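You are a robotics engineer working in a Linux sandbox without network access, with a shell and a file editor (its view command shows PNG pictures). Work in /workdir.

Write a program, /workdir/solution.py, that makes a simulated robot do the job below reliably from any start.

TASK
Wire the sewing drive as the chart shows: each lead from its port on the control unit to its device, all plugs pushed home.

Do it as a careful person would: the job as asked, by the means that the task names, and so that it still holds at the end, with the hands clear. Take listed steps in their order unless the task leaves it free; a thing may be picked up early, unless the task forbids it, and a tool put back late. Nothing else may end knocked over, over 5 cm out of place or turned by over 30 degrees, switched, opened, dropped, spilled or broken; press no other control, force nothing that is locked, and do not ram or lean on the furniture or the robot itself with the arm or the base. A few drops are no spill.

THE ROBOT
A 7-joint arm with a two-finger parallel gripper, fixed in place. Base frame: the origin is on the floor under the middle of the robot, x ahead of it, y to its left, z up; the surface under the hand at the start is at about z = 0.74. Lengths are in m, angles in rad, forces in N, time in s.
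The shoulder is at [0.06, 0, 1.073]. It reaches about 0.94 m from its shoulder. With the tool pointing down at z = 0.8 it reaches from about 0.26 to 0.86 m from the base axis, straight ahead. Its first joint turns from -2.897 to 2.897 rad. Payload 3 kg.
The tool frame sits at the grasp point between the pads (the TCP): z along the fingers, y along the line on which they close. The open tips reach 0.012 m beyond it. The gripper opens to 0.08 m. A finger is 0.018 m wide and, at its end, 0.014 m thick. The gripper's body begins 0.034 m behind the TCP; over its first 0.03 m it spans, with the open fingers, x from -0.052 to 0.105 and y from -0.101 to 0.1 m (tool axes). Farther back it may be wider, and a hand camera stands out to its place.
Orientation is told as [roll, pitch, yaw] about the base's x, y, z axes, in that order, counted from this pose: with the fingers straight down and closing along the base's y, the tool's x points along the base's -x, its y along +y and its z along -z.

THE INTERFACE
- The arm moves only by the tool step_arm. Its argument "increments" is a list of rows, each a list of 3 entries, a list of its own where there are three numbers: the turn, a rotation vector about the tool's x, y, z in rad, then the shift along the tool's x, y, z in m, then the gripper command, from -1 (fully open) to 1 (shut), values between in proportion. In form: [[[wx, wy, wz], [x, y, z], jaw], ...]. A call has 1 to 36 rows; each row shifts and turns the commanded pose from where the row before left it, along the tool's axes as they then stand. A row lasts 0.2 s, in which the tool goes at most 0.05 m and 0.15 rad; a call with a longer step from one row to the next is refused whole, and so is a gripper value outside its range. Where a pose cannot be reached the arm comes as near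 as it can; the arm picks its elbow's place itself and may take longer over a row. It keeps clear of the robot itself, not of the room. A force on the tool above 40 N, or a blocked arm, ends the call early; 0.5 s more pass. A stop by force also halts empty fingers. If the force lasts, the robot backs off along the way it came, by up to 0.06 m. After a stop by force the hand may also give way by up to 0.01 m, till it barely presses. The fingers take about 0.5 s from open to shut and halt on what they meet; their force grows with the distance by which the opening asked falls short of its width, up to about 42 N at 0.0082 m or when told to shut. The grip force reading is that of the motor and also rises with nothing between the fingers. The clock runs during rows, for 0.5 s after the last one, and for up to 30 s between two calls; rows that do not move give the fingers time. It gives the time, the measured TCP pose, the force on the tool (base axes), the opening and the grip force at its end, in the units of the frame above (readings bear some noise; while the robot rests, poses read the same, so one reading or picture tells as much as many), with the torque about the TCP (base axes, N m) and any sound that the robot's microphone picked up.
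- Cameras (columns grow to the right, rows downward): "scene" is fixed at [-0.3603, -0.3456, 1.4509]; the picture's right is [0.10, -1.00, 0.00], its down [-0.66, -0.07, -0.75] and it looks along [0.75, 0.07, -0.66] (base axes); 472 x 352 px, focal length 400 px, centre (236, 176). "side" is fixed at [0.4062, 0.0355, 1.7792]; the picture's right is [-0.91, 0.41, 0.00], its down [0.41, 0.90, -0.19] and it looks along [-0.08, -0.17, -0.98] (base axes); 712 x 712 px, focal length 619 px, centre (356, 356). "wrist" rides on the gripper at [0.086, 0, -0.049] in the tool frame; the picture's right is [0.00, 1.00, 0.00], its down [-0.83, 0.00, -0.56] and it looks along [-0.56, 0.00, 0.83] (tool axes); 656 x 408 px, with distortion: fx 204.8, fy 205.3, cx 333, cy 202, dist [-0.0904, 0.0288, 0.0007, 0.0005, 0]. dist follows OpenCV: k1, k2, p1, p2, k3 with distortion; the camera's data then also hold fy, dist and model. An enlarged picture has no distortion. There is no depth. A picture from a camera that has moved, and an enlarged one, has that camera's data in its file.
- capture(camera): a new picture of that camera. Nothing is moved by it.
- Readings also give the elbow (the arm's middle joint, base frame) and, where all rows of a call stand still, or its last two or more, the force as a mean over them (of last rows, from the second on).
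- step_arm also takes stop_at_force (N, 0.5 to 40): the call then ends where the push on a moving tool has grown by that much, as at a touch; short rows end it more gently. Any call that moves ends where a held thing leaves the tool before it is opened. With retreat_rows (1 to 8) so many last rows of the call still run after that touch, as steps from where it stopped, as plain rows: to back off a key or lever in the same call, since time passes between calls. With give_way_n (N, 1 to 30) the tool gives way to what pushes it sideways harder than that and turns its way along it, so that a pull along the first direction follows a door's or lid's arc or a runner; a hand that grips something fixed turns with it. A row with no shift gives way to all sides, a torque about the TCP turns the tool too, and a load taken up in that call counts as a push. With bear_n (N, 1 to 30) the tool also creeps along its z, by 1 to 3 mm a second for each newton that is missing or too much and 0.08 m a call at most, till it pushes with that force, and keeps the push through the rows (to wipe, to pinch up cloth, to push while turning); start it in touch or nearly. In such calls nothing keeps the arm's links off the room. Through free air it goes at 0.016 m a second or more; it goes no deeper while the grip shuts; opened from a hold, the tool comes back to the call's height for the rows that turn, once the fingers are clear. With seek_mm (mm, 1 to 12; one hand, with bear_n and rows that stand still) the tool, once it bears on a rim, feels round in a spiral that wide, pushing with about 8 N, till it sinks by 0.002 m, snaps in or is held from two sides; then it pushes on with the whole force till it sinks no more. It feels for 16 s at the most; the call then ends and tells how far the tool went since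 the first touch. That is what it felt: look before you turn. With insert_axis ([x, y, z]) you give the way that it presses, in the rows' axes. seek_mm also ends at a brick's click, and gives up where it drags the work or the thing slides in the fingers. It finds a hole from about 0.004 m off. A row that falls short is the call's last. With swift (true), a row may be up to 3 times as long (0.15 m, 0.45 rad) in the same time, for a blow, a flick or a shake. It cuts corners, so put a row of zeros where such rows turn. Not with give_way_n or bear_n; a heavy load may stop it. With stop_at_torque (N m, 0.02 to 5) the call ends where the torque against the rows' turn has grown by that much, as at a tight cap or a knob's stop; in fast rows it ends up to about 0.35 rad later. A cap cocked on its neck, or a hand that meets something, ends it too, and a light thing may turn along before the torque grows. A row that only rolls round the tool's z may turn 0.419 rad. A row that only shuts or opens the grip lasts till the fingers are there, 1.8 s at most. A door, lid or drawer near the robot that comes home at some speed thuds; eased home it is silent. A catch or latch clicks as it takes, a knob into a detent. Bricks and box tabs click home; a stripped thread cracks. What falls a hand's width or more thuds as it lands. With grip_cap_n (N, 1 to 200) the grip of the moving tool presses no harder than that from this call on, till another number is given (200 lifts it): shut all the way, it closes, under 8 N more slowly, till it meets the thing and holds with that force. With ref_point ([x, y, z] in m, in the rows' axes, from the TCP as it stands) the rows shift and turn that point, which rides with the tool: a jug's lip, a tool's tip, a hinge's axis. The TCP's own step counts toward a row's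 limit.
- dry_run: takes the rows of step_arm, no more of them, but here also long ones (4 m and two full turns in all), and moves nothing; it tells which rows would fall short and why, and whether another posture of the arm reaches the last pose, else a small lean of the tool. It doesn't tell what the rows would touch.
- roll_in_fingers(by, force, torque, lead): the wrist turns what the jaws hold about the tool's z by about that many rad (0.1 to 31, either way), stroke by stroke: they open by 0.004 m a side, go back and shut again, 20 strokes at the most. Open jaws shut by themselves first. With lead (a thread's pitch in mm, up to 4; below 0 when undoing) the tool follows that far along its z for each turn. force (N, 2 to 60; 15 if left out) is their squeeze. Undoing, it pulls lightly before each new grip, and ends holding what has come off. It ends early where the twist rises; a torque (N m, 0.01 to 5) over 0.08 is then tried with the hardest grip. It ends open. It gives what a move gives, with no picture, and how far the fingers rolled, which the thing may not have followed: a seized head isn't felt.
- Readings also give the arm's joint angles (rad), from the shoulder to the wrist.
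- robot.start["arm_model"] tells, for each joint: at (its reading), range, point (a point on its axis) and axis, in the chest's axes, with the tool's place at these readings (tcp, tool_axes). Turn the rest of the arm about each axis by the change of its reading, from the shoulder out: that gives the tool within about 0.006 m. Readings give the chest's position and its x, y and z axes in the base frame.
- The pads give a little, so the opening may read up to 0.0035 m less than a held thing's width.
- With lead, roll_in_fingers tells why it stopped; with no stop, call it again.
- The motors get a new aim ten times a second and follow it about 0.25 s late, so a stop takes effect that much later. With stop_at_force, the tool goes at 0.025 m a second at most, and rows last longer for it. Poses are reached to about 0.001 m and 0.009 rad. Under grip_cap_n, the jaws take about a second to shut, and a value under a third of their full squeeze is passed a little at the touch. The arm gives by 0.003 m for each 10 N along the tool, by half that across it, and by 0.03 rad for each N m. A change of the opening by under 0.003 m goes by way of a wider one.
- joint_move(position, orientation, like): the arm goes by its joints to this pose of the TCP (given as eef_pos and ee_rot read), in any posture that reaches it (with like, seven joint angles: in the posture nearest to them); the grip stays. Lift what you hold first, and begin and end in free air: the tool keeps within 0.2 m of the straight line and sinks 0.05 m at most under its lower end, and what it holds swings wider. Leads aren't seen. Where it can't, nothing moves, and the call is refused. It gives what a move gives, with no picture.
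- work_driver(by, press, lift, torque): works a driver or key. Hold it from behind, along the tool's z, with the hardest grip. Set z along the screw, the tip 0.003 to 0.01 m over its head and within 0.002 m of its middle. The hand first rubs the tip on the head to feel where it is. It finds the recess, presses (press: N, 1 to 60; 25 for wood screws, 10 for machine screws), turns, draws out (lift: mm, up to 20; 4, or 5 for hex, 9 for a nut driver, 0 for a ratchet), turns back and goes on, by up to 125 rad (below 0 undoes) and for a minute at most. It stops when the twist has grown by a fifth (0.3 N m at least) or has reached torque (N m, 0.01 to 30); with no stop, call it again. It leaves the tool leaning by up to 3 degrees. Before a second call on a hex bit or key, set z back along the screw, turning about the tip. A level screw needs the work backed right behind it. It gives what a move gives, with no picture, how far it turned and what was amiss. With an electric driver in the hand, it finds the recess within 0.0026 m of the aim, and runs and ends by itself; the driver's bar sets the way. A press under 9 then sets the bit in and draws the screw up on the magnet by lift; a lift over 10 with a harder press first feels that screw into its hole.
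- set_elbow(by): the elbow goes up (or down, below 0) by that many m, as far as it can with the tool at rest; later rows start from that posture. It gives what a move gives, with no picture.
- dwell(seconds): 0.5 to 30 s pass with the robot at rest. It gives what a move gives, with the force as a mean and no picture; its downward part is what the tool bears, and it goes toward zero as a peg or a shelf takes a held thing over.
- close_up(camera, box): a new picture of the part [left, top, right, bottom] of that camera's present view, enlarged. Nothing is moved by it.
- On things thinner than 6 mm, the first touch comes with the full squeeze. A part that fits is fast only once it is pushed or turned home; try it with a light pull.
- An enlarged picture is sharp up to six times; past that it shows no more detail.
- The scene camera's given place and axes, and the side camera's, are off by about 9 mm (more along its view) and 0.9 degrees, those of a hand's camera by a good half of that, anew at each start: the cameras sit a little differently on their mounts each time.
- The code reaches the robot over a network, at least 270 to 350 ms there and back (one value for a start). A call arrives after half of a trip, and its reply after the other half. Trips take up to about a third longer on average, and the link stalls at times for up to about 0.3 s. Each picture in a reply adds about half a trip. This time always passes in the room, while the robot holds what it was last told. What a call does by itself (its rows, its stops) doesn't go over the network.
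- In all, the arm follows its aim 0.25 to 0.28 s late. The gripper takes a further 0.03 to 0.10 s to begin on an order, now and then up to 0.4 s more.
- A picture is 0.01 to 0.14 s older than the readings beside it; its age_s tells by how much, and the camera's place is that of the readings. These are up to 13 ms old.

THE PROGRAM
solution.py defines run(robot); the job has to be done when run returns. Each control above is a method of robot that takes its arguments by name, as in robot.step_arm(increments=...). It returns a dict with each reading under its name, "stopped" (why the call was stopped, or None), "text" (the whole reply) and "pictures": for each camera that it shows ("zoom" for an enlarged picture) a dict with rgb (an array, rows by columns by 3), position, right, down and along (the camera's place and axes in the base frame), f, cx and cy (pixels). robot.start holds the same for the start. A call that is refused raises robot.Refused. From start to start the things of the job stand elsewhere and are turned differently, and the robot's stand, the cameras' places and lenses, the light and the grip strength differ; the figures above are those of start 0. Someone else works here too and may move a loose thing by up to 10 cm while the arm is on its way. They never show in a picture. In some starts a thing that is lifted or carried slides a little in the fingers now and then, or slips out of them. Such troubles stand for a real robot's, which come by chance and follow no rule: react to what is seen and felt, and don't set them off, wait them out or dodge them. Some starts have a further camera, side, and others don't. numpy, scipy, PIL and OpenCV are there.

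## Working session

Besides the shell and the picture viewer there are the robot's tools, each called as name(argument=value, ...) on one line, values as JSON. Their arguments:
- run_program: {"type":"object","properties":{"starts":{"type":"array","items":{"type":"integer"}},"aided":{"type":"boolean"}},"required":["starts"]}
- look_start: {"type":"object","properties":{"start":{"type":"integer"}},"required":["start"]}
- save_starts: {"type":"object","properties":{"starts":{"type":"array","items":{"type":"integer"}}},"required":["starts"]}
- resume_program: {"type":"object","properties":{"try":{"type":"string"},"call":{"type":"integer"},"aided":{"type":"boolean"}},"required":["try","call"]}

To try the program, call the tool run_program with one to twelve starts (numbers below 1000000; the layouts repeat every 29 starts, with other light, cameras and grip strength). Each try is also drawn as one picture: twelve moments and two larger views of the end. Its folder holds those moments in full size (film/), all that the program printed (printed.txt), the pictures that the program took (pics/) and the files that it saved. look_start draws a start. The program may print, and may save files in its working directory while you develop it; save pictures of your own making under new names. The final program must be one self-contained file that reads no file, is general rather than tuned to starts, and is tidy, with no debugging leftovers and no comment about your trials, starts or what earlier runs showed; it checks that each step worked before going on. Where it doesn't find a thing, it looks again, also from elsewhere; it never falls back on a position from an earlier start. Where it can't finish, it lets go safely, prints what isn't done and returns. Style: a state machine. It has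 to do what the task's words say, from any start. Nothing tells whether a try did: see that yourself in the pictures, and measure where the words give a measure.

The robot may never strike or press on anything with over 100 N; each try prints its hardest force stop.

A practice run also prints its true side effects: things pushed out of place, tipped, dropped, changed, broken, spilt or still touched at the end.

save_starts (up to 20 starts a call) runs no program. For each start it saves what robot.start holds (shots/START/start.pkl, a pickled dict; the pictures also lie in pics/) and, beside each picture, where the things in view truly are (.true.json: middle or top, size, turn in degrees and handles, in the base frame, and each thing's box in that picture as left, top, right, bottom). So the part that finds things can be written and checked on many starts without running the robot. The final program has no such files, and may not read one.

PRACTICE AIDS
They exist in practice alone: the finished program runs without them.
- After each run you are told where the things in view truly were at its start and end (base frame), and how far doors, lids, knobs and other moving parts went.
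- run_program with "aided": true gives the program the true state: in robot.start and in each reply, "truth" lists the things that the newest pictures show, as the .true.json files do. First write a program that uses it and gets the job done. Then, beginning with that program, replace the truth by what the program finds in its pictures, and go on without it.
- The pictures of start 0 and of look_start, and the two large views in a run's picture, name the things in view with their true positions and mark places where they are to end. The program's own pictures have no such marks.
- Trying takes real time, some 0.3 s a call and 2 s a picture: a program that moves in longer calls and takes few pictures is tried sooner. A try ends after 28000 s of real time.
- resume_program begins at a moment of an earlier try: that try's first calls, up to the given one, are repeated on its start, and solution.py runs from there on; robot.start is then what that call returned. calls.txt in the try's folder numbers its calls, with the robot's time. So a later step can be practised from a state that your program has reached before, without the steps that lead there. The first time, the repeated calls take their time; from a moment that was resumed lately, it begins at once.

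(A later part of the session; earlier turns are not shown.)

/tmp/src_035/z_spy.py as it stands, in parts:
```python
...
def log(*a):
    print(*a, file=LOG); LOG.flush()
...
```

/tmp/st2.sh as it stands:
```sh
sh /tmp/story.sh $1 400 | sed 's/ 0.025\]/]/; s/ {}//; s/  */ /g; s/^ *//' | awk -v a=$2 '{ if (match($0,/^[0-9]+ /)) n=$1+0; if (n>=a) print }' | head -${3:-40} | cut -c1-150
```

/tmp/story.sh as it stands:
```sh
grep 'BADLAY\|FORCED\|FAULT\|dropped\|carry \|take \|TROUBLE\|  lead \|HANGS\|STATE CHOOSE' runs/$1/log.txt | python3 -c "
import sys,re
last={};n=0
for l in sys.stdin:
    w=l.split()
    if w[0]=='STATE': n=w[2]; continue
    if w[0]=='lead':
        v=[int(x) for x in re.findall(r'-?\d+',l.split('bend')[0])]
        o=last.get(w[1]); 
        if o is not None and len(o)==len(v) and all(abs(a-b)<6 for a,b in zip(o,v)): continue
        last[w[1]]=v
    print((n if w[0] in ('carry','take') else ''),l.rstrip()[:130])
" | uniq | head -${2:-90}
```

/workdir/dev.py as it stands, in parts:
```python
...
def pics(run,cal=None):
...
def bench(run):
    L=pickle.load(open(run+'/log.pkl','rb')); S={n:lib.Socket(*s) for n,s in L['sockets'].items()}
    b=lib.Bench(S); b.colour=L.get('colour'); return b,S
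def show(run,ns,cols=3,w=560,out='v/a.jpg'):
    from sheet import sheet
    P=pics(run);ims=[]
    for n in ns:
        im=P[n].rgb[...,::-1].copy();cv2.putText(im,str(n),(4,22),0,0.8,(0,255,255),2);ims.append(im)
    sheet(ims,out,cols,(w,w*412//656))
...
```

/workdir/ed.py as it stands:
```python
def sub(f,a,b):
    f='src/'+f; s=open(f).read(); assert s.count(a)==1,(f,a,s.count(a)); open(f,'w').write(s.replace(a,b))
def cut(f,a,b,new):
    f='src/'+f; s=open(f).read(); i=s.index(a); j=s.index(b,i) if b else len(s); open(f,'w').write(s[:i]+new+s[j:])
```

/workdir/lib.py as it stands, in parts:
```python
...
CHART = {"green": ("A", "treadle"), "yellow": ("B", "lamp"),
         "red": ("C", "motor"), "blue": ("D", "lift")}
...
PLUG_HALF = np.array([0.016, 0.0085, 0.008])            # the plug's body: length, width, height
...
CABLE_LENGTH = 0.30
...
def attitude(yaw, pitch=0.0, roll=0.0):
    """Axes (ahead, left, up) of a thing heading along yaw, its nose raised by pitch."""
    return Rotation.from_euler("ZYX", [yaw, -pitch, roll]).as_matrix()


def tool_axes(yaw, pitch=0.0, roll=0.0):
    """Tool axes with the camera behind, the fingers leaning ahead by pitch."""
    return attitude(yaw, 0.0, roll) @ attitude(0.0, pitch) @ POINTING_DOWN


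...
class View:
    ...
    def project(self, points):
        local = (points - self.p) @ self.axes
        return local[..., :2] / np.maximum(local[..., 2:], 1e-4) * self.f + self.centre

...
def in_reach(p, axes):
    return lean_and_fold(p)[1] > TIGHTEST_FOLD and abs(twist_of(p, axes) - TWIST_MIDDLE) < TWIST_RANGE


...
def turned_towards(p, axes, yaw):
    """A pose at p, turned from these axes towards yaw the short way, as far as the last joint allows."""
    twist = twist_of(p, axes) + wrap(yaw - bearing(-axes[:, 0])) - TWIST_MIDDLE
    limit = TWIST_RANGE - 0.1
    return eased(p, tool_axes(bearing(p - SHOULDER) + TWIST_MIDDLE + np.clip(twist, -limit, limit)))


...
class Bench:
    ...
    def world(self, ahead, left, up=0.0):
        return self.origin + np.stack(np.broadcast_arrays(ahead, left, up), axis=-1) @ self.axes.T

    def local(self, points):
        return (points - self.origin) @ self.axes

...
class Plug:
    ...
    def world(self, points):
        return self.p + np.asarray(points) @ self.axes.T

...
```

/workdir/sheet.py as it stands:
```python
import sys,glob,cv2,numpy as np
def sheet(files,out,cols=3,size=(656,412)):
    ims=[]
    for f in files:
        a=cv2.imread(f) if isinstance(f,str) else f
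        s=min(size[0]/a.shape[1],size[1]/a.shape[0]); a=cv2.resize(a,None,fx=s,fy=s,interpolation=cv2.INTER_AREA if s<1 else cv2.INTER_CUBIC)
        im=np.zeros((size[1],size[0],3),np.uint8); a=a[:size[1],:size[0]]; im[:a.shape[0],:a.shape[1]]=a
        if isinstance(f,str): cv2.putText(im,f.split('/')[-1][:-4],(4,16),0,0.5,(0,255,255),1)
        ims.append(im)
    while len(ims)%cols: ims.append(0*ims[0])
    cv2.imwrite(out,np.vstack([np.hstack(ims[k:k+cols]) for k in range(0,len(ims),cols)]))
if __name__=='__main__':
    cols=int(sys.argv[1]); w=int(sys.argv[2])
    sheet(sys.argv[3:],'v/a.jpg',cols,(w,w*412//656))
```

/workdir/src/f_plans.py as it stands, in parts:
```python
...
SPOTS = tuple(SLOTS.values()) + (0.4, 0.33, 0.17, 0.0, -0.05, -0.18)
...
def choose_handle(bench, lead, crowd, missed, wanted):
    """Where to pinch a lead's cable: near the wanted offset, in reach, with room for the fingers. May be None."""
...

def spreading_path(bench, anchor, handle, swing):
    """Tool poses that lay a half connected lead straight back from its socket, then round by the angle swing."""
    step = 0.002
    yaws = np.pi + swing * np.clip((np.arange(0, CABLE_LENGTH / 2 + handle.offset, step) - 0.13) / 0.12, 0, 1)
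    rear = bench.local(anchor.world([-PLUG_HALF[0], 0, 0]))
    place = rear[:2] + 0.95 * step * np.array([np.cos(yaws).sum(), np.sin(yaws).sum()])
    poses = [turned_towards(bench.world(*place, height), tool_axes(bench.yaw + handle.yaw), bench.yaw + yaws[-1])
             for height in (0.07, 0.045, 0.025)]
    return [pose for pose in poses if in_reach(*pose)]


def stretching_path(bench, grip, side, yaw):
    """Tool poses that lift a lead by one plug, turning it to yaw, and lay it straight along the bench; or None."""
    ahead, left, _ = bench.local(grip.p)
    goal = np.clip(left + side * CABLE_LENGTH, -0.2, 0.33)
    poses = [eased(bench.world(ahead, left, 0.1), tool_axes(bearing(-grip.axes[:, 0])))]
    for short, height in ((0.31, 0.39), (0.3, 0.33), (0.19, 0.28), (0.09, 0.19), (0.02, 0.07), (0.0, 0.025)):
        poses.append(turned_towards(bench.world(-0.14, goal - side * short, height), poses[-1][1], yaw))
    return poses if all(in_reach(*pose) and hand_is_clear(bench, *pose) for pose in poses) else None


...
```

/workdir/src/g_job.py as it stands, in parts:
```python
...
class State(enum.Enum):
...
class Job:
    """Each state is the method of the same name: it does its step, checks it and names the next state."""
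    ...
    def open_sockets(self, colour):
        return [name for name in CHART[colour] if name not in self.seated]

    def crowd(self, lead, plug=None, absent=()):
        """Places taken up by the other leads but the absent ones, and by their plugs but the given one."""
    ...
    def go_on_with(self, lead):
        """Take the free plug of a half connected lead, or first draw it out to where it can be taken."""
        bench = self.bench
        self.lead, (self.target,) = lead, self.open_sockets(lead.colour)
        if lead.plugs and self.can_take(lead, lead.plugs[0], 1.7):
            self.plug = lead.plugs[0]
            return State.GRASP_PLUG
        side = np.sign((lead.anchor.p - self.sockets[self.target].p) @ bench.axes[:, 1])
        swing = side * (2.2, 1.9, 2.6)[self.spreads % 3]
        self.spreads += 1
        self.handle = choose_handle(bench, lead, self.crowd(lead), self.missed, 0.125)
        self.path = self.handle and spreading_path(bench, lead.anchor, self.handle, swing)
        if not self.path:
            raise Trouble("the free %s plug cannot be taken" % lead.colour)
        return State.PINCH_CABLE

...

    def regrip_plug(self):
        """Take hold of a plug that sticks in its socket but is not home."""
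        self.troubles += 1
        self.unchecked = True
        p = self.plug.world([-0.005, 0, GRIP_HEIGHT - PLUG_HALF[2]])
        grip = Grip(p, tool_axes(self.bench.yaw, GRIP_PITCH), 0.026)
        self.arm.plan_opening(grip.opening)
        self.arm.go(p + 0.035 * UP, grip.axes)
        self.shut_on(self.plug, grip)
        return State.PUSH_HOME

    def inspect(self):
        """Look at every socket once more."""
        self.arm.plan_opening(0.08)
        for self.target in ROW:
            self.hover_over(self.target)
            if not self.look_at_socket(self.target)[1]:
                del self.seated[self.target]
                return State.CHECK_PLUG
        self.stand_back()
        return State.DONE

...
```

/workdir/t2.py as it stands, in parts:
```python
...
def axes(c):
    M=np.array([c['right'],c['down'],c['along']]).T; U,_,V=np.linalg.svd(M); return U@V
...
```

```bash
cd /workdir; cp -r src /tmp/src_037; cat > /tmp/e1.py <<'E'
from ed import *
cut('f_plans.py','def spreading_path','def stretching_path','''def spreading_path(bench, anchor, handle, swing):
    """Tool poses that lay a half connected lead straight back from its socket, then round by the angle swing.

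    If it is pinched far from its free plug, it is drawn to the other side instead, which drags that plug out."""
    step = 0.002
    lengths = np.arange(0, CABLE_LENGTH / 2 + handle.offset, step)
    if handle.offset > 0.07:
        yaws = np.pi + swing * np.clip((lengths - 0.13) / 0.12, 0, 1)
    else:
        yaws = np.pi - 1.6 * np.sign(swing) * np.sin(np.pi * lengths / lengths[-1])
    rear = bench.local(anchor.world([-PLUG_HALF[0], 0, 0]))
    ahead, left = rear[:2] + 0.95 * step * np.array([np.cos(yaws).sum(), np.sin(yaws).sum()])
    poses = [turned_towards(bench.world(ahead, np.clip(left, -0.33, max(SPOTS)), height),
                            tool_axes(bench.yaw + handle.yaw), bench.yaw + yaws[-1])
             for height in (0.07, 0.045, 0.025)]
    return [pose for pose in poses if in_reach(*pose)]


''')
sub('g_job.py','''        self.lead, (self.target,) = lead, self.open_sockets(lead.colour)
        if lead.plugs and self.can_take''','''        if len(lead.plugs) == 2 and not len(lead.line):     # the other plug seems to have come out again
            (self.target,) = self.seated.keys() & CHART[lead.colour]
            return self.doubt_plug()
        self.lead, (self.target,) = lead, self.open_sockets(lead.colour)
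        if lead.plugs and self.can_take''')
sub('g_job.py','(2.2, 1.9, 2.6)[self.spreads % 3]','(2.2, 2.2, 2.5, 2.0)[self.spreads % 4]')
sub('g_job.py','''                del self.seated[self.target]
                return State.CHECK_PLUG
''','''                return self.doubt_plug()
''')
sub('g_job.py','''    def regrip_plug(self):''','''    def doubt_plug(self):
        del self.seated[self.target]
        self.troubles += 1
        return State.CHECK_PLUG

    def regrip_plug(self):''')
E
PYTHONPATH=. python3 /tmp/e1.py
cat > src/z_dev7.py <<'E'
_go=Job.go_on_with; FORCED=set()
def go_on_with(self,lead):
    if lead.colour not in FORCED and len(lead.line):
        FORCED.add(lead.colour); bench=self.bench
        self.lead,(self.target,)=lead,self.open_sockets(lead.colour)
        side = np.sign((lead.anchor.p - self.sockets[self.target].p) @ bench.axes[:, 1])
        self.handle = choose_handle(bench, lead, self.crowd(lead), self.missed, 0.125)
        self.path = self.handle and spreading_path(bench, lead.anchor, self.handle, side*1.8)
        if self.path:
            log('FORCED spread'); return State.PINCH_CABLE
    return _go(self,lead)
Job.go_on_with=go_on_with
E
sh mk.sh z_dev5.py z_dev7.py; python3 -c "import solution"; python3 - <<'E'
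print([ (s,s%29) for s in range(370,410) if s%29 in (0,8,10,21,24,25)])
E
```

```text
[(372, 24), (373, 25), (377, 0), (385, 8), (387, 10), (398, 21), (401, 24), (402, 25), (406, 0)]
```

run_program(starts=[372,373,377,385,387,398])

```text
start 372: the program ran to its end; ended at 1059 s after 566 calls; force stops 1, the hardest at 40 N; side effects: none; picture: runs/038_start372/film.png
truly, at the start (base frame, m): green lead middle [0.196, -0.195, 0.745]; green plug middle [0.301, -0.239, 0.748], turned -146.0 degrees; green plug middle [0.192, -0.307, 0.748], turned -147.0 degrees; yellow lead middle [0.378, -0.041, 0.743]; yellow plug middle [0.484, -0.077, 0.748], turned -144.0 degrees; yellow plug middle [0.378, -0.153, 0.748], turned -144.0 degrees; red lead middle [0.021, -0.378, 0.743]; red plug middle [0.134, -0.375, 0.748], turned -123.0 degrees; red plug middle [0.062, -0.484, 0.748], turned -123.0 degrees; blue lead middle [0.223, -0.184, 0.743]; blue plug middle [0.328, -0.205, 0.748], turned -139.0 degrees; blue plug middle [0.237, -0.299, 0.748], turned -140.0 degrees; wiring chart middle [0.583, -0.539, 0.873], turned -131.0 degrees
truly, at the end (base frame, m): green lead middle [0.367, -0.195, 0.762]; green plug middle [0.495, -0.177, 0.776], turned -135.0 degrees; green plug middle [0.347, -0.325, 0.776], turned -135.0 degrees; yellow lead middle [0.194, -0.362, 0.758]; yellow plug middle [0.315, -0.355, 0.777], turned -135.0 degrees; yellow plug middle [0.186, -0.483, 0.776], turned -135.0 degrees; red lead middle [0.3, -0.259, 0.757]; red plug middle [0.424, -0.248, 0.776], turned -135.0 degrees; red plug middle [0.285, -0.387, 0.776], turned -135.0 degrees; blue lead middle [0.129, -0.431, 0.761]; blue plug middle [0.253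, -0.417, 0.776], turned -135.0 degrees; blue plug middle [0.112, -0.558, 0.776], turned -135.0 degrees; pink footbed middle [-0.049, -0.622, 0.762], turned -135.0 degrees; heel strap middle [0.039, -0.732, 0.771], turned -135.0 degrees; cork midsole middle [-0.113, -0.686, 0.766], turned -135.0 degrees; sole board middle [-0.113, -0.686, 0.75], turned -135.0 degrees
T 491 SPREAD_LEAD a move was cut short
END 8 3 566

start 373: the program ran to its end; ended at 1060 s after 530 calls; force stops 0; side effects: none; picture: runs/038_start373/film.png
truly, at the start (base frame, m): green lead middle [0.171, -0.288, 0.743]; green plug middle [0.281, -0.314, 0.748], turned -138.0 degrees; green plug middle [0.185, -0.401, 0.748], turned -138.0 degrees; yellow lead middle [0.373, 0.012, 0.743]; yellow plug middle [0.475, -0.034, 0.748], turned -150.0 degrees; yellow plug middle [0.363, -0.099, 0.748], turned -150.0 degrees; red lead middle [0.108, -0.293, 0.744]; red plug middle [0.204, -0.351, 0.748], turned -157.0 degrees; red plug middle [0.085, -0.404, 0.748], turned -155.0 degrees; blue lead middle [0.307, -0.152, 0.743]; blue plug middle [0.421, -0.168, 0.748], turned -136.0 degrees; blue plug middle [0.327, -0.258, 0.748], turned -136.0 degrees; pink footbed middle [-0.014, -0.587, 0.762], turned -135.0 degrees
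truly, at the end (base frame, m): green lead middle [0.402, -0.16, 0.761]; green plug middle [0.53, -0.142, 0.776], turned -135.0 degrees; green plug middle [0.383, -0.289, 0.776], turned -136.0 degrees; yellow lead middle [0.23, -0.326, 0.757]; yellow plug middle [0.35, -0.32, 0.776], turned -135.0 degrees; yellow plug middle [0.222, -0.448, 0.776], turned -135.0 degrees; red lead middle [0.336, -0.224, 0.756]; red plug middle [0.46, -0.213, 0.776], turned -134.0 degrees; red plug middle [0.32, -0.352, 0.776], turned -135.0 degrees; blue lead middle [0.159, -0.4, 0.762]; blue plug middle [0.288, -0.382, 0.776], turned -135.0 degrees; blue plug middle [0.147, -0.522, 0.776], turned -135.0 degrees; pink footbed middle [-0.014, -0.587, 0.762], turned -135.0 degrees; heel strap middle [0.074, -0.696, 0.771], turned -135.0 degrees; cork midsole middle [-0.078, -0.651, 0.766], turned -135.0 degrees; sole board middle [-0.078, -0.651, 0.75], turned -135.0 degrees
END 8 0 530

start 377: the program ran to its end; ended at 936 s after 505 calls; force stops 0; side effects: none; picture: runs/038_start377/film.png
truly, at the start (base frame, m): green lead middle [0.211, -0.243, 0.743]; green plug middle [0.317, -0.207, 0.748], turned -106.0 degrees; green plug middle [0.281, -0.331, 0.748], turned -106.0 degrees; yellow lead middle [0.423, -0.004, 0.743]; yellow plug middle [0.53, -0.038, 0.748], turned -144.0 degrees; yellow plug middle [0.425, -0.115, 0.748], turned -144.0 degrees; red lead middle [0.037, -0.31, 0.741]; red plug middle [0.143, -0.274, 0.748], turned -106.0 degrees; red plug middle [0.107, -0.399, 0.748], turned -106.0 degrees; blue lead middle [0.367, -0.049, 0.744]; blue plug middle [0.469, -0.097, 0.748], turned -150.0 degrees; blue plug middle [0.354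, -0.16, 0.748], turned -151.0 degrees; heel strap middle [0.145, -0.626, 0.771], turned -135.0 degrees; wiring chart middle [0.61, -0.512, 0.873], turned -143.0 degrees; pink footbed middle [0.057, -0.516, 0.762], turned -135.0 degrees
truly, at the end (base frame, m): green lead middle [0.473, -0.089, 0.762]; green plug middle [0.601, -0.071, 0.776], turned -135.0 degrees; green plug middle [0.454, -0.219, 0.776], turned -135.0 degrees; yellow lead middle [0.297, -0.258, 0.758]; yellow plug middle [0.421, -0.249, 0.776], turned -135.0 degrees; yellow plug middle [0.292, -0.377, 0.776], turned -135.0 degrees; red lead middle [0.407, -0.154, 0.757]; red plug middle [0.53, -0.142, 0.776], turned -134.0 degrees; red plug middle [0.391, -0.281, 0.776], turned -135.0 degrees; blue lead middle [0.234, -0.327, 0.758]; blue plug middle [0.359, -0.311, 0.776], turned -135.0 degrees; blue plug middle [0.218, -0.451, 0.776], turned -135.0 degrees; pink footbed middle [0.057, -0.516, 0.762], turned -135.0 degrees; heel strap middle [0.145, -0.626, 0.771], turned -135.0 degrees; cork midsole middle [-0.007, -0.58, 0.766], turned -135.0 degrees; sole board middle [-0.007, -0.58, 0.75], turned -135.0 degrees
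END 8 0 505

start 385: the program ran to its end; ended at 935 s after 503 calls; force stops 0; side effects: none; picture: runs/038_start385/film.png
truly, at the start (base frame, m): green lead middle [0.203, -0.249, 0.745]; green plug middle [0.302, -0.252, 0.748], turned -137.0 degrees; green plug middle [0.247, -0.362, 0.748], turned -129.0 degrees; yellow lead middle [0.394, -0.014, 0.743]; yellow plug middle [0.495, -0.062, 0.748], turned -151.0 degrees; yellow plug middle [0.381, -0.125, 0.748], turned -151.0 degrees; red lead middle [0.018, -0.482, 0.743]; red plug middle [0.131, -0.493, 0.748], turned -130.0 degrees; red plug middle [0.047, -0.592, 0.748], turned -130.0 degrees; blue lead middle [0.214, -0.256, 0.743]; blue plug middle [0.294, -0.333, 0.748], turned -169.0 degrees; blue plug middle [0.163, -0.358, 0.748], turned -173.0 degrees
truly, at the end (base frame, m): green lead middle [0.365, -0.196, 0.776]; green plug middle [0.347, -0.325, 0.776], turned 45.0 degrees; green plug middle [0.495, -0.177, 0.776], turned 45.0 degrees; yellow lead middle [0.194, -0.362, 0.758]; yellow plug middle [0.315, -0.355, 0.776], turned -135.0 degrees; yellow plug middle [0.186, -0.483, 0.776], turned -135.0 degrees; red lead middle [0.299, -0.26, 0.756]; red plug middle [0.424, -0.248, 0.776], turned -133.0 degrees; red plug middle [0.285, -0.387, 0.776], turned -135.0 degrees; blue lead middle [0.126, -0.432, 0.762]; blue plug middle [0.253, -0.417, 0.776], turned -135.0 degrees; blue plug middle [0.112, -0.558, 0.776], turned -135.0 degrees; pink footbed middle [-0.049, -0.622, 0.762], turned -135.0 degrees; heel strap middle [0.039, -0.732, 0.771], turned -135.0 degrees; cork midsole middle [-0.113, -0.686, 0.766], turned -135.0 degrees; sole board middle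 [-0.113, -0.686, 0.75], turned -135.0 degrees
END 8 0 503

start 387: the program ran to its end; ended at 1240 s after 585 calls; force stops 0; side effects: none; picture: runs/038_start387/film.png
truly, at the start (base frame, m): green lead middle [0.235, -0.248, 0.745]; green plug middle [0.345, -0.28, 0.748], turned -141.0 degrees; green plug middle [0.238, -0.362, 0.748], turned -141.0 degrees; yellow lead middle [0.382, 0.036, 0.742]; yellow plug middle [0.49, 0.011, 0.748], turned -139.0 degrees; yellow plug middle [0.392, -0.075, 0.748], turned -139.0 degrees; red lead middle [0.054, -0.325, 0.743]; red plug middle [0.158, -0.37, 0.748], turned -148.0 degrees; red plug middle [0.047, -0.438, 0.748], turned -148.0 degrees; blue lead middle [0.276, -0.224, 0.743]; blue plug middle [0.387, -0.234, 0.748], turned -132.0 degrees; blue plug middle [0.301, -0.332, 0.748], turned -131.0 degrees; wiring chart middle [0.649, -0.451, 0.873], turned -123.0 degrees
truly, at the end (base frame, m): green lead middle [0.452, -0.002, 0.743]; green plug middle [0.551, -0.033, 0.748], turned -142.0 degrees; green plug middle [0.503, -0.064, 0.748], turned -89.0 degrees; yellow lead middle [0.191, -0.264, 0.743]; yellow plug middle [0.289, -0.295, 0.748], turned -141.0 degrees; yellow plug middle [0.227, -0.359, 0.748], turned -125.0 degrees; red lead middle [0.376, -0.068, 0.752]; red plug middle [0.495, -0.177, 0.776], turned -135.0 degrees; red plug middle [0.291, -0.03, 0.652], turned 112.0 degrees; blue lead middle [0.08, -0.373, 0.743]; blue plug middle [0.185, -0.388, 0.748], turned -136.0 degrees; blue plug middle [0.123, -0.457, 0.748], turned -103.0 degrees
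T 282 PINCH_CABLE the red lead is no longer where it was
T 297 PINCH_CABLE the red lead is no longer where it was
T 312 PINCH_CABLE the red lead is no longer where it was
T 327 PINCH_CABLE the red lead is no longer where it was
T 342 PINCH_CABLE the red lead is no longer where it was
T 357 PINCH_CABLE the red lead is no longer where it was
T 372 PINCH_CABLE the red lead is no longer where it was
T 387 PINCH_CABLE the red lead is no longer where it was
T 402 PINCH_CABLE the red lead is no longer where it was
T 417 PINCH_CABLE the red lead is no longer where it was
T 432 PINCH_CABLE the red lead is no longer where it was
T 447 PINCH_CABLE the red lead is no longer where it was
T 462 PINCH_CABLE the red lead is no longer where it was
T 477 PINCH_CABLE the red lead is no longer where it was
T 492 PINCH_CABLE the red lead is no longer where it was
T 507 PINCH_CABLE the red lead is no longer where it was
T 522 PINCH_CABLE the red lead is no longer where it was
T 537 PINCH_CABLE the red lead is no longer where it was
T 552 PINCH_CABLE the red lead is no longer where it was
T 567 PINCH_CABLE the red lead is no longer where it was
T 582 PINCH_CABLE the red lead is no longer where it was
Not done: the green lead is not plugged into A.
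Not done: the green lead is not plugged into treadle.
Not done: the yellow lead is not plugged into B.
Not done: the yellow lead is not plugged into lamp.
Not done: the red lead is not plugged into C.
Not done: the blue lead is not plugged into D.
Not done: the blue lead is not plugged into lift.
END 1 21 585

start 398: the program ran to its end; ended at 1084 s after 552 calls; force stops 0; side effects: none; picture: runs/038_start398/film.png
truly, at the start (base frame, m): green lead middle [0.275, -0.149, 0.745]; green plug middle [0.348, -0.242, 0.748], turned -173.0 degrees; green plug middle [0.222, -0.24, 0.748], turned -169.0 degrees; yellow lead middle [0.394, -0.05, 0.743]; yellow plug middle [0.497, -0.009, 0.748], turned -104.0 degrees; yellow plug middle [0.466, -0.135, 0.748], turned -104.0 degrees; red lead middle [0.081, -0.267, 0.742]; red plug middle [0.17, -0.336, 0.748], turned -163.0 degrees; red plug middle [0.046, -0.375, 0.748], turned -163.0 degrees; blue lead middle [0.277, -0.163, 0.743]; blue plug middle [0.39, -0.169, 0.748], turned -131.0 degrees; blue plug middle [0.299, -0.274, 0.748], turned -131.0 degrees; wiring chart middle [0.476, -0.636, 0.873], turned -135.0 degrees
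truly, at the end (base frame, m): green lead middle [0.403, -0.161, 0.762]; green plug middle [0.531, -0.142, 0.776], turned -135.0 degrees; green plug middle [0.383, -0.289, 0.776], turned -135.0 degrees; yellow lead middle [0.231, -0.326, 0.756]; yellow plug middle [0.35, -0.319, 0.776], turned -135.0 degrees; yellow plug middle [0.222, -0.448, 0.776], turned -135.0 degrees; red lead middle [0.336, -0.225, 0.756]; red plug middle [0.46, -0.213, 0.776], turned -134.0 degrees; red plug middle [0.32, -0.352, 0.776], turned -135.0 degrees; blue lead middle [0.164, -0.397, 0.762]; blue plug middle [0.288, -0.382, 0.776], turned -135.0 degrees; blue plug middle [0.147, -0.522, 0.776], turned -135.0 degrees; pink footbed middle [-0.014, -0.587, 0.762], turned -135.0 degrees; heel strap middle [0.074, -0.696, 0.771], turned -135.0 degrees; cork midsole middle [-0.078, -0.651, 0.766], turned -135.0 degrees; sole board middle [-0.078, -0.651, 0.75], turned -135.0 degrees
END 8 0 552
```

```bash
cd /workdir; sh /tmp/st2.sh 038_start387 100 30; echo; for s in 372 373 377 385 398; do echo == $s; sh /tmp/story.sh 038_start$s 400 | grep -A7 FORCED | sed 's/ 0.025\]/]/; s/ {}//; s/  */ /g; s/^ *//' | grep -v 'take \|FORCED\|^--' | cut -c1-110 | head -22; done
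```

```text
107 carry red [-0.215 0.08 ] handle [-0.261 -0.229] 72 s 0.0
lead red [(-81, 115, -11), (-72, 44, 11)] bend [-216.0, 77.0] len 286
128 carry blue [-0.192 -0.305 ] handle [-0.199 -0.15 ] 133 s -0.053
lead blue [(-81, -165, 12), (-83, -309, 25)] bend [-205.0, -253.0] len 282
148 carry yellow [-0.215 -0.105 ] handle [-0.215 0.401] 92 s 0.0
lead yellow [(-75, -54, -8), (-73, -143, 11)] bend [-216.0, -101.0] len 284
169 carry blue [-0.215 -0.26 ] handle [-0.205 -0.254] 89 s 0.0
lead blue [(-83, -192, 0), (-78, -285, 32)] bend [-210.0, -260.0] len 284
188 take red motor [-81. 115. 8.]
lead red [(-70, 46, -7)] bend [-165.0, 152.0] len 352
FORCED spread
217 carry red [-0.213 0.076 ] handle [-0.129 0.057] -16 s 0.124
lead red [(-196, 22, -70)] bend [-174.0, 181.0] len 348
235 carry red [-0.111 0.303 ] handle [-0.198 0.163] -131 s 0.03
lead red [(-183, 196, -91)] bend [-95.0, 303.0] len 338
253 carry red [-0.206 0.111 ] handle [-0.165 0.283] -120 s 0.08
lead red [] bend [-174.0, 194.0] len 270
279 carry red [-0.122 0.322 ] handle [-0.223 0.169] -140 s 0.056
TROUBLE PINCH_CABLE the red lead is no longer where it was
294 carry red [-0.111 0.303 ] handle [-0.203 0.184] -148 s 0.03
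TROUBLE PINCH_CABLE the red lead is no longer where it was
309 carry red [-0.122 0.322 ] handle [-0.223 0.169] -140 s 0.056
TROUBLE PINCH_CABLE the red lead is no longer where it was
324 carry red [-0.111 0.303 ] handle [-0.203 0.184] -148 s 0.03
TROUBLE PINCH_CABLE the red lead is no longer where it was
339 carry red [-0.122 0.322 ] handle [-0.223 0.168] -140 s 0.056
TROUBLE PINCH_CABLE the red lead is no longer where it was
354 carry red [-0.111 0.303 ] handle [-0.203 0.184] -148 s 0.03
TROUBLE PINCH_CABLE the red lead is no longer where it was
369 carry red [-0.122 0.322 ] handle [-0.223 0.169] -140 s 0.056

== 372
210 carry red [-0.212 0.076 ] handle [-0.136 0.055] -21 s 0.124
lead red [(-197, 20, -74)] bend [-173.0, 182.0] len 350
230 carry red [-0.101 0.287 ] handle [-0.18 0.178] -148 s 0.008
lead green [(-84, 299, -30), (-70, 221, 10)] bend [-216.0, 257.0] len 284 {'red': 3}
lead red [(-164, 155, -84)] bend [-106.0, 292.0] len 340
298 carry yellow [-0.212 -0.061 ] handle [-0.136 -0.053] 4 s 0.124
lead yellow [(-196, -4, 70)] bend [-174.0, -167.0] len 348
317 carry yellow [-0.195 -0.074 ] handle [-0.218 -0.076] 84 s 0.106
lead yellow [(-145, -17, 46)] bend [-174.0, -167.0] len 348
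lead blue [(-69, -222, -68)] bend [-154.0, -225.0] len 368
386 carry blue [-0.219 -0.19 ] handle [-0.126 -0.153] -7 s 0.098
lead blue [(-173, -114, 55)] bend [-172.0, -259.0] len 350
lead green [(-51, 209, 42)] bend [-161.0, 237.0] len 356
461 carry green [-0.218 0.198 ] handle [-0.124 0.167] 0 s 0.1
lead green [(-181, 125, -60)] bend [-175.0, 276.0] len 346
479 carry green [-0.111 0.4 ] handle [-0.2 0.26] -133 s 0.03
TROUBLE SPREAD_LEAD a move was cut short
lead green [(-206, 285, -91)] bend [-125.0, 400.0] len 334
== 373
187 carry red [-0.213 0.076 ] handle [-0.144 0.046] -26 s 0.124
lead red [(-186, 21, -56)] bend [-173.0, 178.0] len 352
206 carry red [-0.106 0.296 ] handle [-0.189 0.167] -141 s 0.02
lead red [(-168, 179, -71)] bend [-105.0, 296.0] len 340
lead green [(-63, 324, -3), (-87, 227, 17)] bend [-214.0, 279.0] len 284
277 carry yellow [-0.212 -0.061 ] handle [-0.14 -0.052] 5 s 0.124
lead yellow [(-199, -1, 72)] bend [-174.0, -166.0] len 350
296 carry yellow [-0.124 -0.311 ] handle [-0.212 -0.118] 113 s 0.062
lead yellow [(-168, -206, 94)] bend [-86.0, -300.0] len 346
lead blue [(-86, -226, -30), (-81, -303, 10)] bend [-218.0, -264.0] len 288 {'yellow': 16}
316 carry yellow [-0.185 -0.06 ] handle [-0.165 -0.258] 96 s 0.124
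lead yellow [(-151, -28, 58)] bend [-172.0, -181.0] len 348
386 carry blue [-0.214 -0.166 ] handle [-0.133 -0.175] -8 s 0.124
lead blue [(-171, -121, 40)] bend [-171.0, -268.0] len 352
lead green [(-87, 223, 40)] bend [-171.0, 272.0] len 356
449 carry green [-0.213 0.176 ] handle [-0.138 0.191] 16 s 0.124
lead green [(-183, 124, -54)] bend [-174.0, 277.0] len 348
468 carry green [-0.116 0.4 ] handle [-0.206 0.251] -126 s 0.042
lead green [(-186, 306, -84)] bend [-106.0, 400.0] len 326
== 377
161 carry red [-0.213 0.076 ] handle [-0.15 0.057] -20 s 0.124
lead red [(-181, 27, -49)] bend [-173.0, 179.0] len 350
179 carry red [-0.117 0.315 ] handle [-0.206 0.149] -125 s 0.046
lead red [(-182, 217, -73)] bend [-103.0, 298.0] len 332
lead green [(-58, 334, 0), (-86, 215, 14)] bend [-207.0, 283.0] len 284
250 carry yellow [-0.212 -0.061 ] handle [-0.148 -0.049] 10 s 0.124
lead yellow [(-195, -6, 69)] bend [-174.0, -167.0] len 348
270 carry yellow [-0.101 -0.274 ] handle [-0.183 -0.161] 142 s 0.01
lead yellow [(-151, -129, 73)] bend [-119.0, -273.0] len 336
lead blue [(-72, -202, -27)] bend [-166.0, -260.0] len 362
341 carry blue [-0.213 -0.166 ] handle [-0.134 -0.177] -13 s 0.124
lead blue [(-192, -110, 66)] bend [-171.0, -269.0] len 352
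362 carry blue [-0.126 -0.33 ] handle [-0.214 -0.221] 108 s 0.066
lead blue [(-204, -244, 90)] bend [-140.0, -362.0] len 316
lead green [(-85, 211, 39)] bend [-171.0, 267.0] len 354
437 carry green [-0.213 0.176 ] handle [-0.135 0.182] 12 s 0.124
lead green [(-172, 134, -46)] bend [-175.0, 282.0] len 344
== 385
188 carry red [-0.212 0.076 ] handle [-0.134 0.059] -17 s 0.124
lead red [(-198, 19, -74)] bend [-173.0, 181.0] len 352
207 carry red [-0.101 0.288 ] handle [-0.18 0.177] -151 s 0.008
lead red [(-165, 155, -84)] bend [-108.0, 290.0] len 340
lead yellow [(-74, -67, -11)] bend [-171.0, -152.0] len 358
273 carry yellow [-0.212 -0.061 ] handle [-0.138 -0.059] 1 s 0.124
lead yellow [(-195, -1, 71)] bend [-175.0, -166.0] len 350
292 carry yellow [-0.194 -0.074 ] handle [-0.217 -0.075] 86 s 0.106
lead yellow [(-143, -16, 44)] bend [-174.0, -166.0] len 350
lead blue [(-83, -219, -56)] bend [-166.0, -254.0] len 364
361 carry blue [-0.213 -0.166 ] handle [-0.131 -0.176] -18 s 0.124
lead blue [(-181, -114, 58)] bend [-172.0, -268.0] len 350
lead green [(-24, 210, 37)] bend [-152.0, 239.0] len 402
432 carry green [-0.22 0.211 ] handle [-0.118 0.17 ] -15 s 0.086
lead green [(-146, 139, -41)] bend [-173.0, 282.0] len 350
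== 398
218 carry red [-0.213 0.076 ] handle [-0.142 0.043] -18 s 0.124
lead red [(-197, 22, -68)] bend [-175.0, 177.0] len 348
238 carry red [-0.105 0.295 ] handle [-0.191 0.168] -145 s 0.018
lead red [(-177, 178, -81)] bend [-109.0, 293.0] len 334
lead yellow [(-76, -55, -6)] bend [-170.0, -149.0] len 358
302 carry yellow [-0.212 -0.061 ] handle [-0.139 -0.054] 6 s 0.124
lead yellow [(-197, -1, 72)] bend [-174.0, -166.0] len 350
322 carry yellow [-0.124 -0.311 ] handle [-0.212 -0.118] 112 s 0.062
lead yellow [(-171, -206, 96)] bend [-88.0, -300.0] len 340
lead blue [(-84, -229, -17), (-76, -298, 16)] bend [-215.0, -270.0] len 288 {'yellow': 17}
345 carry yellow [-0.184 -0.06 ] handle [-0.167 -0.254] 96 s 0.124
lead yellow [(-153, -22, 60)] bend [-172.0, -176.0] len 348
413 carry blue [-0.213 -0.166 ] handle [-0.133 -0.172] -32 s 0.124
lead blue [(-191, -107, 64)] bend [-171.0, -265.0] len 352
lead green [(-48, 209, 36)] bend [-161.0, 245.0] len 358
484 carry green [-0.217 0.193 ] handle [-0.119 0.174] 2 s 0.106
lead green [(-171, 127, -53)] bend [-175.0, 278.0] len 348
```

```bash
cd /workdir; python3 - <<'E'
import dev,lib
P=dev.pics('runs/038_start387'); print([n for n in P if 230<n<300])
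dev.show('runs/038_start387',[n for n in P if 250<n<300][:9],3,480)
E
sed -n '/#276 /,/#297 /p' runs/038_start387/log.txt | cut -c1-170 | head -40; sed -n '/#479 /,/#493 /p' runs/038_start372/log.txt | cut -c1-260
```

```text
[232, 234, 235, 238, 250, 252, 253, 256, 270, 272, 273, 275, 276, 278, 279, 282, 287, 288, 290, 291, 293, 294, 297]
   #276 close_up wrist
   #277 joint_move t=580.2 p=[0.4698, -0.1152, 1.0848] q=[0.04, -0.2, -0.36, 2.2, 0.09, 1.44, 0.46] F=[0.3, -1.2, 0.7] w=0.08 
   #278 close_up wrist
   #279 close_up wrist
    lead green [(-77, 318, -7), (-88, 261, 49)] bend [-216.0, 264.0] len 286 {}
    lead yellow [(-75, -54, -8), (-73, -142, 11)] bend [-216.0, -101.0] len 284 {}
    lead red [] bend [-174.0, 194.0] len 270 {}
    lead blue [(-83, -192, 0), (-78, -285, 31)] bend [-210.0, -260.0] len 282 {}
STATE CHOOSE 279
    carry red [-0.122  0.322  0.025] handle [-0.223  0.169] -140 s 0.056
STATE PINCH_CABLE 279
   #280 joint_move t=589.0 p=[0.3437, -0.0335, 0.9101] q=[0.01, -0.35, -0.14, 2.87, -0.06, 0.9, -3.12] F=[-0.4, 0.0, -0.4] w=0.08 
   #281 step_arm t=590.9 p=[0.3441, -0.0316, 0.7995] q=[0.04, 0.07, -0.15, 2.87, 0.03, 0.51, -3.19] F=[0.2, -0.3, 0.0] w=0.045 
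   #282 close_up wrist
TROUBLE PINCH_CABLE the red lead is no longer where it was
STATE RECOVER 282
   #283 step_arm t=592.9 p=[0.344, -0.0316, 0.7997] q=[0.04, 0.07, -0.15, 2.87, 0.03, 0.51, -3.18] F=[-0.6, -0.5, 0.3] w=0.045 ['mean force: [-0.03, 0.25, -0.16]']
   #284 step_arm t=594.5 p=[0.3437, -0.0341, 0.8299] q=[0.04, -0.06, -0.16, 2.88, -0.01, 0.61, -3.17] F=[-0.7, -0.3, 0.2] w=0.045 
   #285 step_arm t=596.5 p=[0.3423, -0.0329, 0.9203] q=[0.02, -0.39, -0.15, 2.87, -0.07, 0.94, -3.12] F=[-0.6, 0.7, 0.0] w=0.0802 
STATE SURVEY 285
   #286 joint_move t=602.0 p=[0.3638, -0.221, 1.0848] q=[-0.57, -0.31, -0.07, 2.33, 0.03, 1.48, 0.14] F=[1.2, 0.1, -0.5] w=0.0802 
   #287 close_up wrist
   #288 close_up wrist
   #289 joint_move t=606.7 p=[0.2582, -0.3275, 1.0851] q=[-1.18, -0.3, 0.17, 2.31, -0.03, 1.47, -0.23] F=[0.1, -0.1, 0.7] w=0.0802 
   #290 close_up wrist
   #291 close_up wrist
   #292 joint_move t=612.6 p=[0.4702, -0.115, 1.0845] q=[0.05, -0.2, -0.37, 2.2, 0.09, 1.44, 0.45] F=[0.0, 0.1, 0.1] w=0.0802 
   #293 close_up wrist
   #294 close_up wrist
    lead green [(-77, 318, -7), (-89, 261, 49)] bend [-216.0, 264.0] len 284 {}
    lead yellow [(-75, -54, -8), (-73, -142, 10)] bend [-216.0, -102.0] len 284 {}
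    lead red [] bend [-175.0, 194.0] len 270 {}
    lead blue [(-83, -192, 0), (-78, -285, 32)] bend [-210.0, -260.0] len 282 {}
STATE CHOOSE 294
    carry red [-0.111  0.303  0.025] handle [-0.203  0.184] -148 s 0.03
STATE PINCH_CABLE 294
   #295 joint_move t=621.0 p=[0.3689, -0.0366, 0.9105] q=[0.05, -0.34, -0.18, 2.87, -0.09, 0.79, -2.96] F=[0.2, -0.9, 0.1] w=0.0802 
   #296 step_arm t=623.1 p=[0.3703, -0.0368, 0.7992] q=[0.09, 0.09, -0.19, 2.86, 0.05, 0.37, -3.06] F=[-0.7, 0.2, 0.5] w=0.0399 
   #297 close_up wrist
   #479 close_up wrist
    lead green [(-181, 125, -60)] bend [-175.0, 276.0] len 346 {}
STATE CHOOSE 479
    carry green [-0.111  0.4    0.025] handle [-0.2   0.26] -133 s 0.03
STATE PINCH_CABLE 479
   #480 joint_move t=920.5 p=[0.3534, -0.0573, 0.9108] q=[-0.01, -0.35, -0.2, 2.88, -0.1, 0.84, -3.3] F=[0.6, -0.8, -0.2] w=0.0798 
   #481 step_arm t=922.3 p=[0.3546, -0.0576, 0.7999] q=[0.04, 0.08, -0.22, 2.86, 0.04, 0.44, -3.4] F=[0.6, 0.6, 0.9] w=0.0591 
   #482 close_up wrist
   #483 step_arm t=924.6 p=[0.3522, -0.0532, 0.7713] q=[0.02, 0.19, -0.16, 2.87, 0.15, 0.29, -3.47] F=[0.0, 0.6, 0.1] w=0.0261 
   #484 step_arm t=927.3 p=[0.3536, -0.0563, 0.7595] q=[-0.19, 0.27, 0.05, 2.96, 0.15, -0.09, -3.48] F=[-0.5, 0.4, -0.2] w=0.0199 
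   #485 step_arm t=929.2 p=[0.3541, -0.0548, 0.7561] q=[-0.21, 0.28, 0.06, 2.96, 0.14, -0.09, -3.47] F=[0.4, 0.0, 0.8] w=0.0182 
   #486 step_arm t=930.5 p=[0.3544, -0.0547, 0.7552] q=[-0.19, 0.29, 0.05, 2.96, 0.15, -0.11, -3.46] F=[-0.6, 0.0, 0.4] w=0.0182 
   #487 step_arm t=931.5 p=[0.3531, -0.0555, 0.7534] q=[-0.19, 0.3, 0.04, 2.95, 0.14, -0.1, -3.47] F=[-0.5, -0.1, 0.6] w=0.0182 
   #488 step_arm t=933.4 p=[0.3536, -0.0553, 0.7531] q=[-0.19, 0.3, 0.04, 2.95, 0.14, -0.1, -3.47] F=[1.1, -0.1, 0.3] w=0.0034 ['mean force: [-0.02, -0.01, -0.04]']
STATE SPREAD_LEAD 488
   #489 step_arm t=935.8 p=[0.3531, -0.0544, 0.8074] q=[-0.23, 0.04, 0.05, 2.87, -0.01, 0.47, -3.36] F=[-0.4, -0.2, -0.6] w=0.0034 
   #490 step_arm t=939.4 p=[0.5158, -0.0213, 0.8122] q=[-0.02, 0.27, -0.02, 2.54, 0.02, 0.33, -2.42] F=[-1.1, -0.1, -0.7] w=0.0034 
   #491 step_arm t=940.6 p=[0.5162, -0.0213, 0.8109] q=[-0.03, 0.28, -0.01, 2.54, 0.03, 0.32, -2.44] F=[0.3, 0.0, -0.2] w=0.0034 ['stops so far: 1, the hardest at 40 N', 'stopped in row 2: the force on the tool passed its limit at 40 N (the readings are from a
TROUBLE SPREAD_LEAD a move was cut short
STATE RECOVER 491
   #492 step_arm t=944.8 p=[0.4639, 0.0205, 0.8091] q=[0.06, 0.19, -0.01, 2.7, -0.02, 0.26, -2.27] F=[0.1, -11.5, -0.8] w=0.0036 ['stops so far: 1, the hardest at 40 N', "stopped in row 17: the force on the tool changed by as much as was asked; the commanded p
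   #493 step_arm t=947.6 p=[0.4642, 0.0177, 0.8086] q=[0.06, 0.19, -0.01, 2.7, -0.03, 0.25, -2.28] F=[0.5, 0.1, -0.1] w=0.024 ['mean force: [0.33, -0.74, 0.11]', 'stops so far: 1, the hardest at 40 N']
```

View /workdir/v/a.jpg

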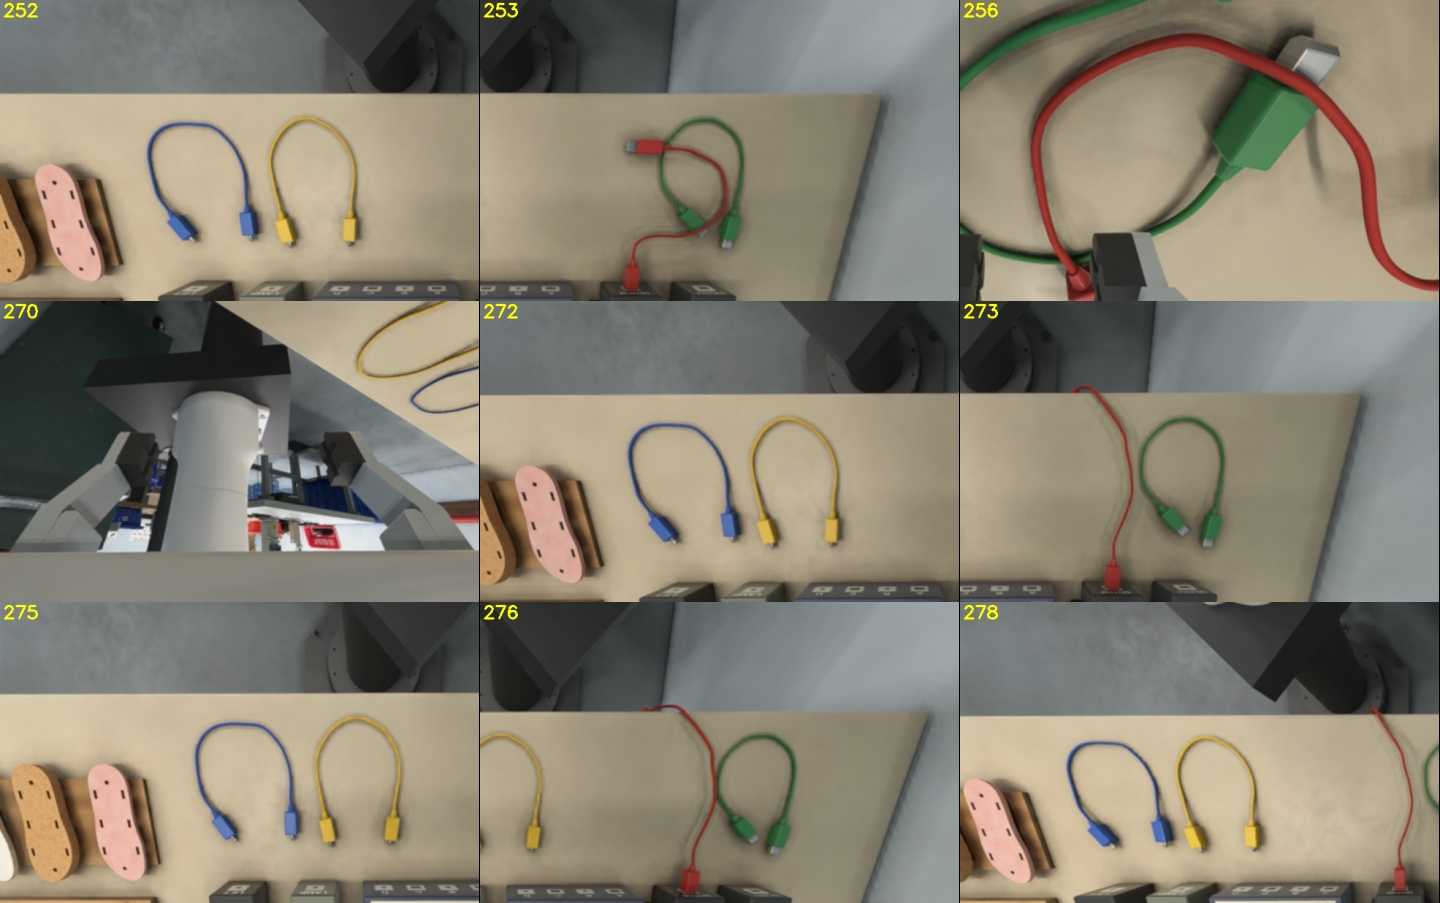

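```bash
cd /workdir; python3 - <<'E'
import dev,lib,cv2,numpy as np
from sheet import sheet
P=dev.pics('runs/038_start387'); b,S=dev.bench('runs/038_start387')
ims=[]
for n,pl,yaw in ((282,(-0.223,0.169),-140),(297,(-0.203,0.184),-148)):
    v=P[n]; im=v.rgb[...,::-1].copy(); p=b.world(*pl); y=b.yaw+np.radians(yaw)
    for h,c in ((0.002,(0,255,0)),(0.015,(255,0,0)),(0.03,(255,0,255))):
        q=v.project(p+np.array([[-.008,-.009,h],[.008,-.009,h],[.008,.009,h],[-.008,.009,h]])@lib.attitude(y).T).astype(np.int32)
        cv2.polylines(im,[q],True,c,1)
    ims.append(im)
sheet(ims,'v/a.jpg',2,(656,412))
E
```

```text
(no output)
```

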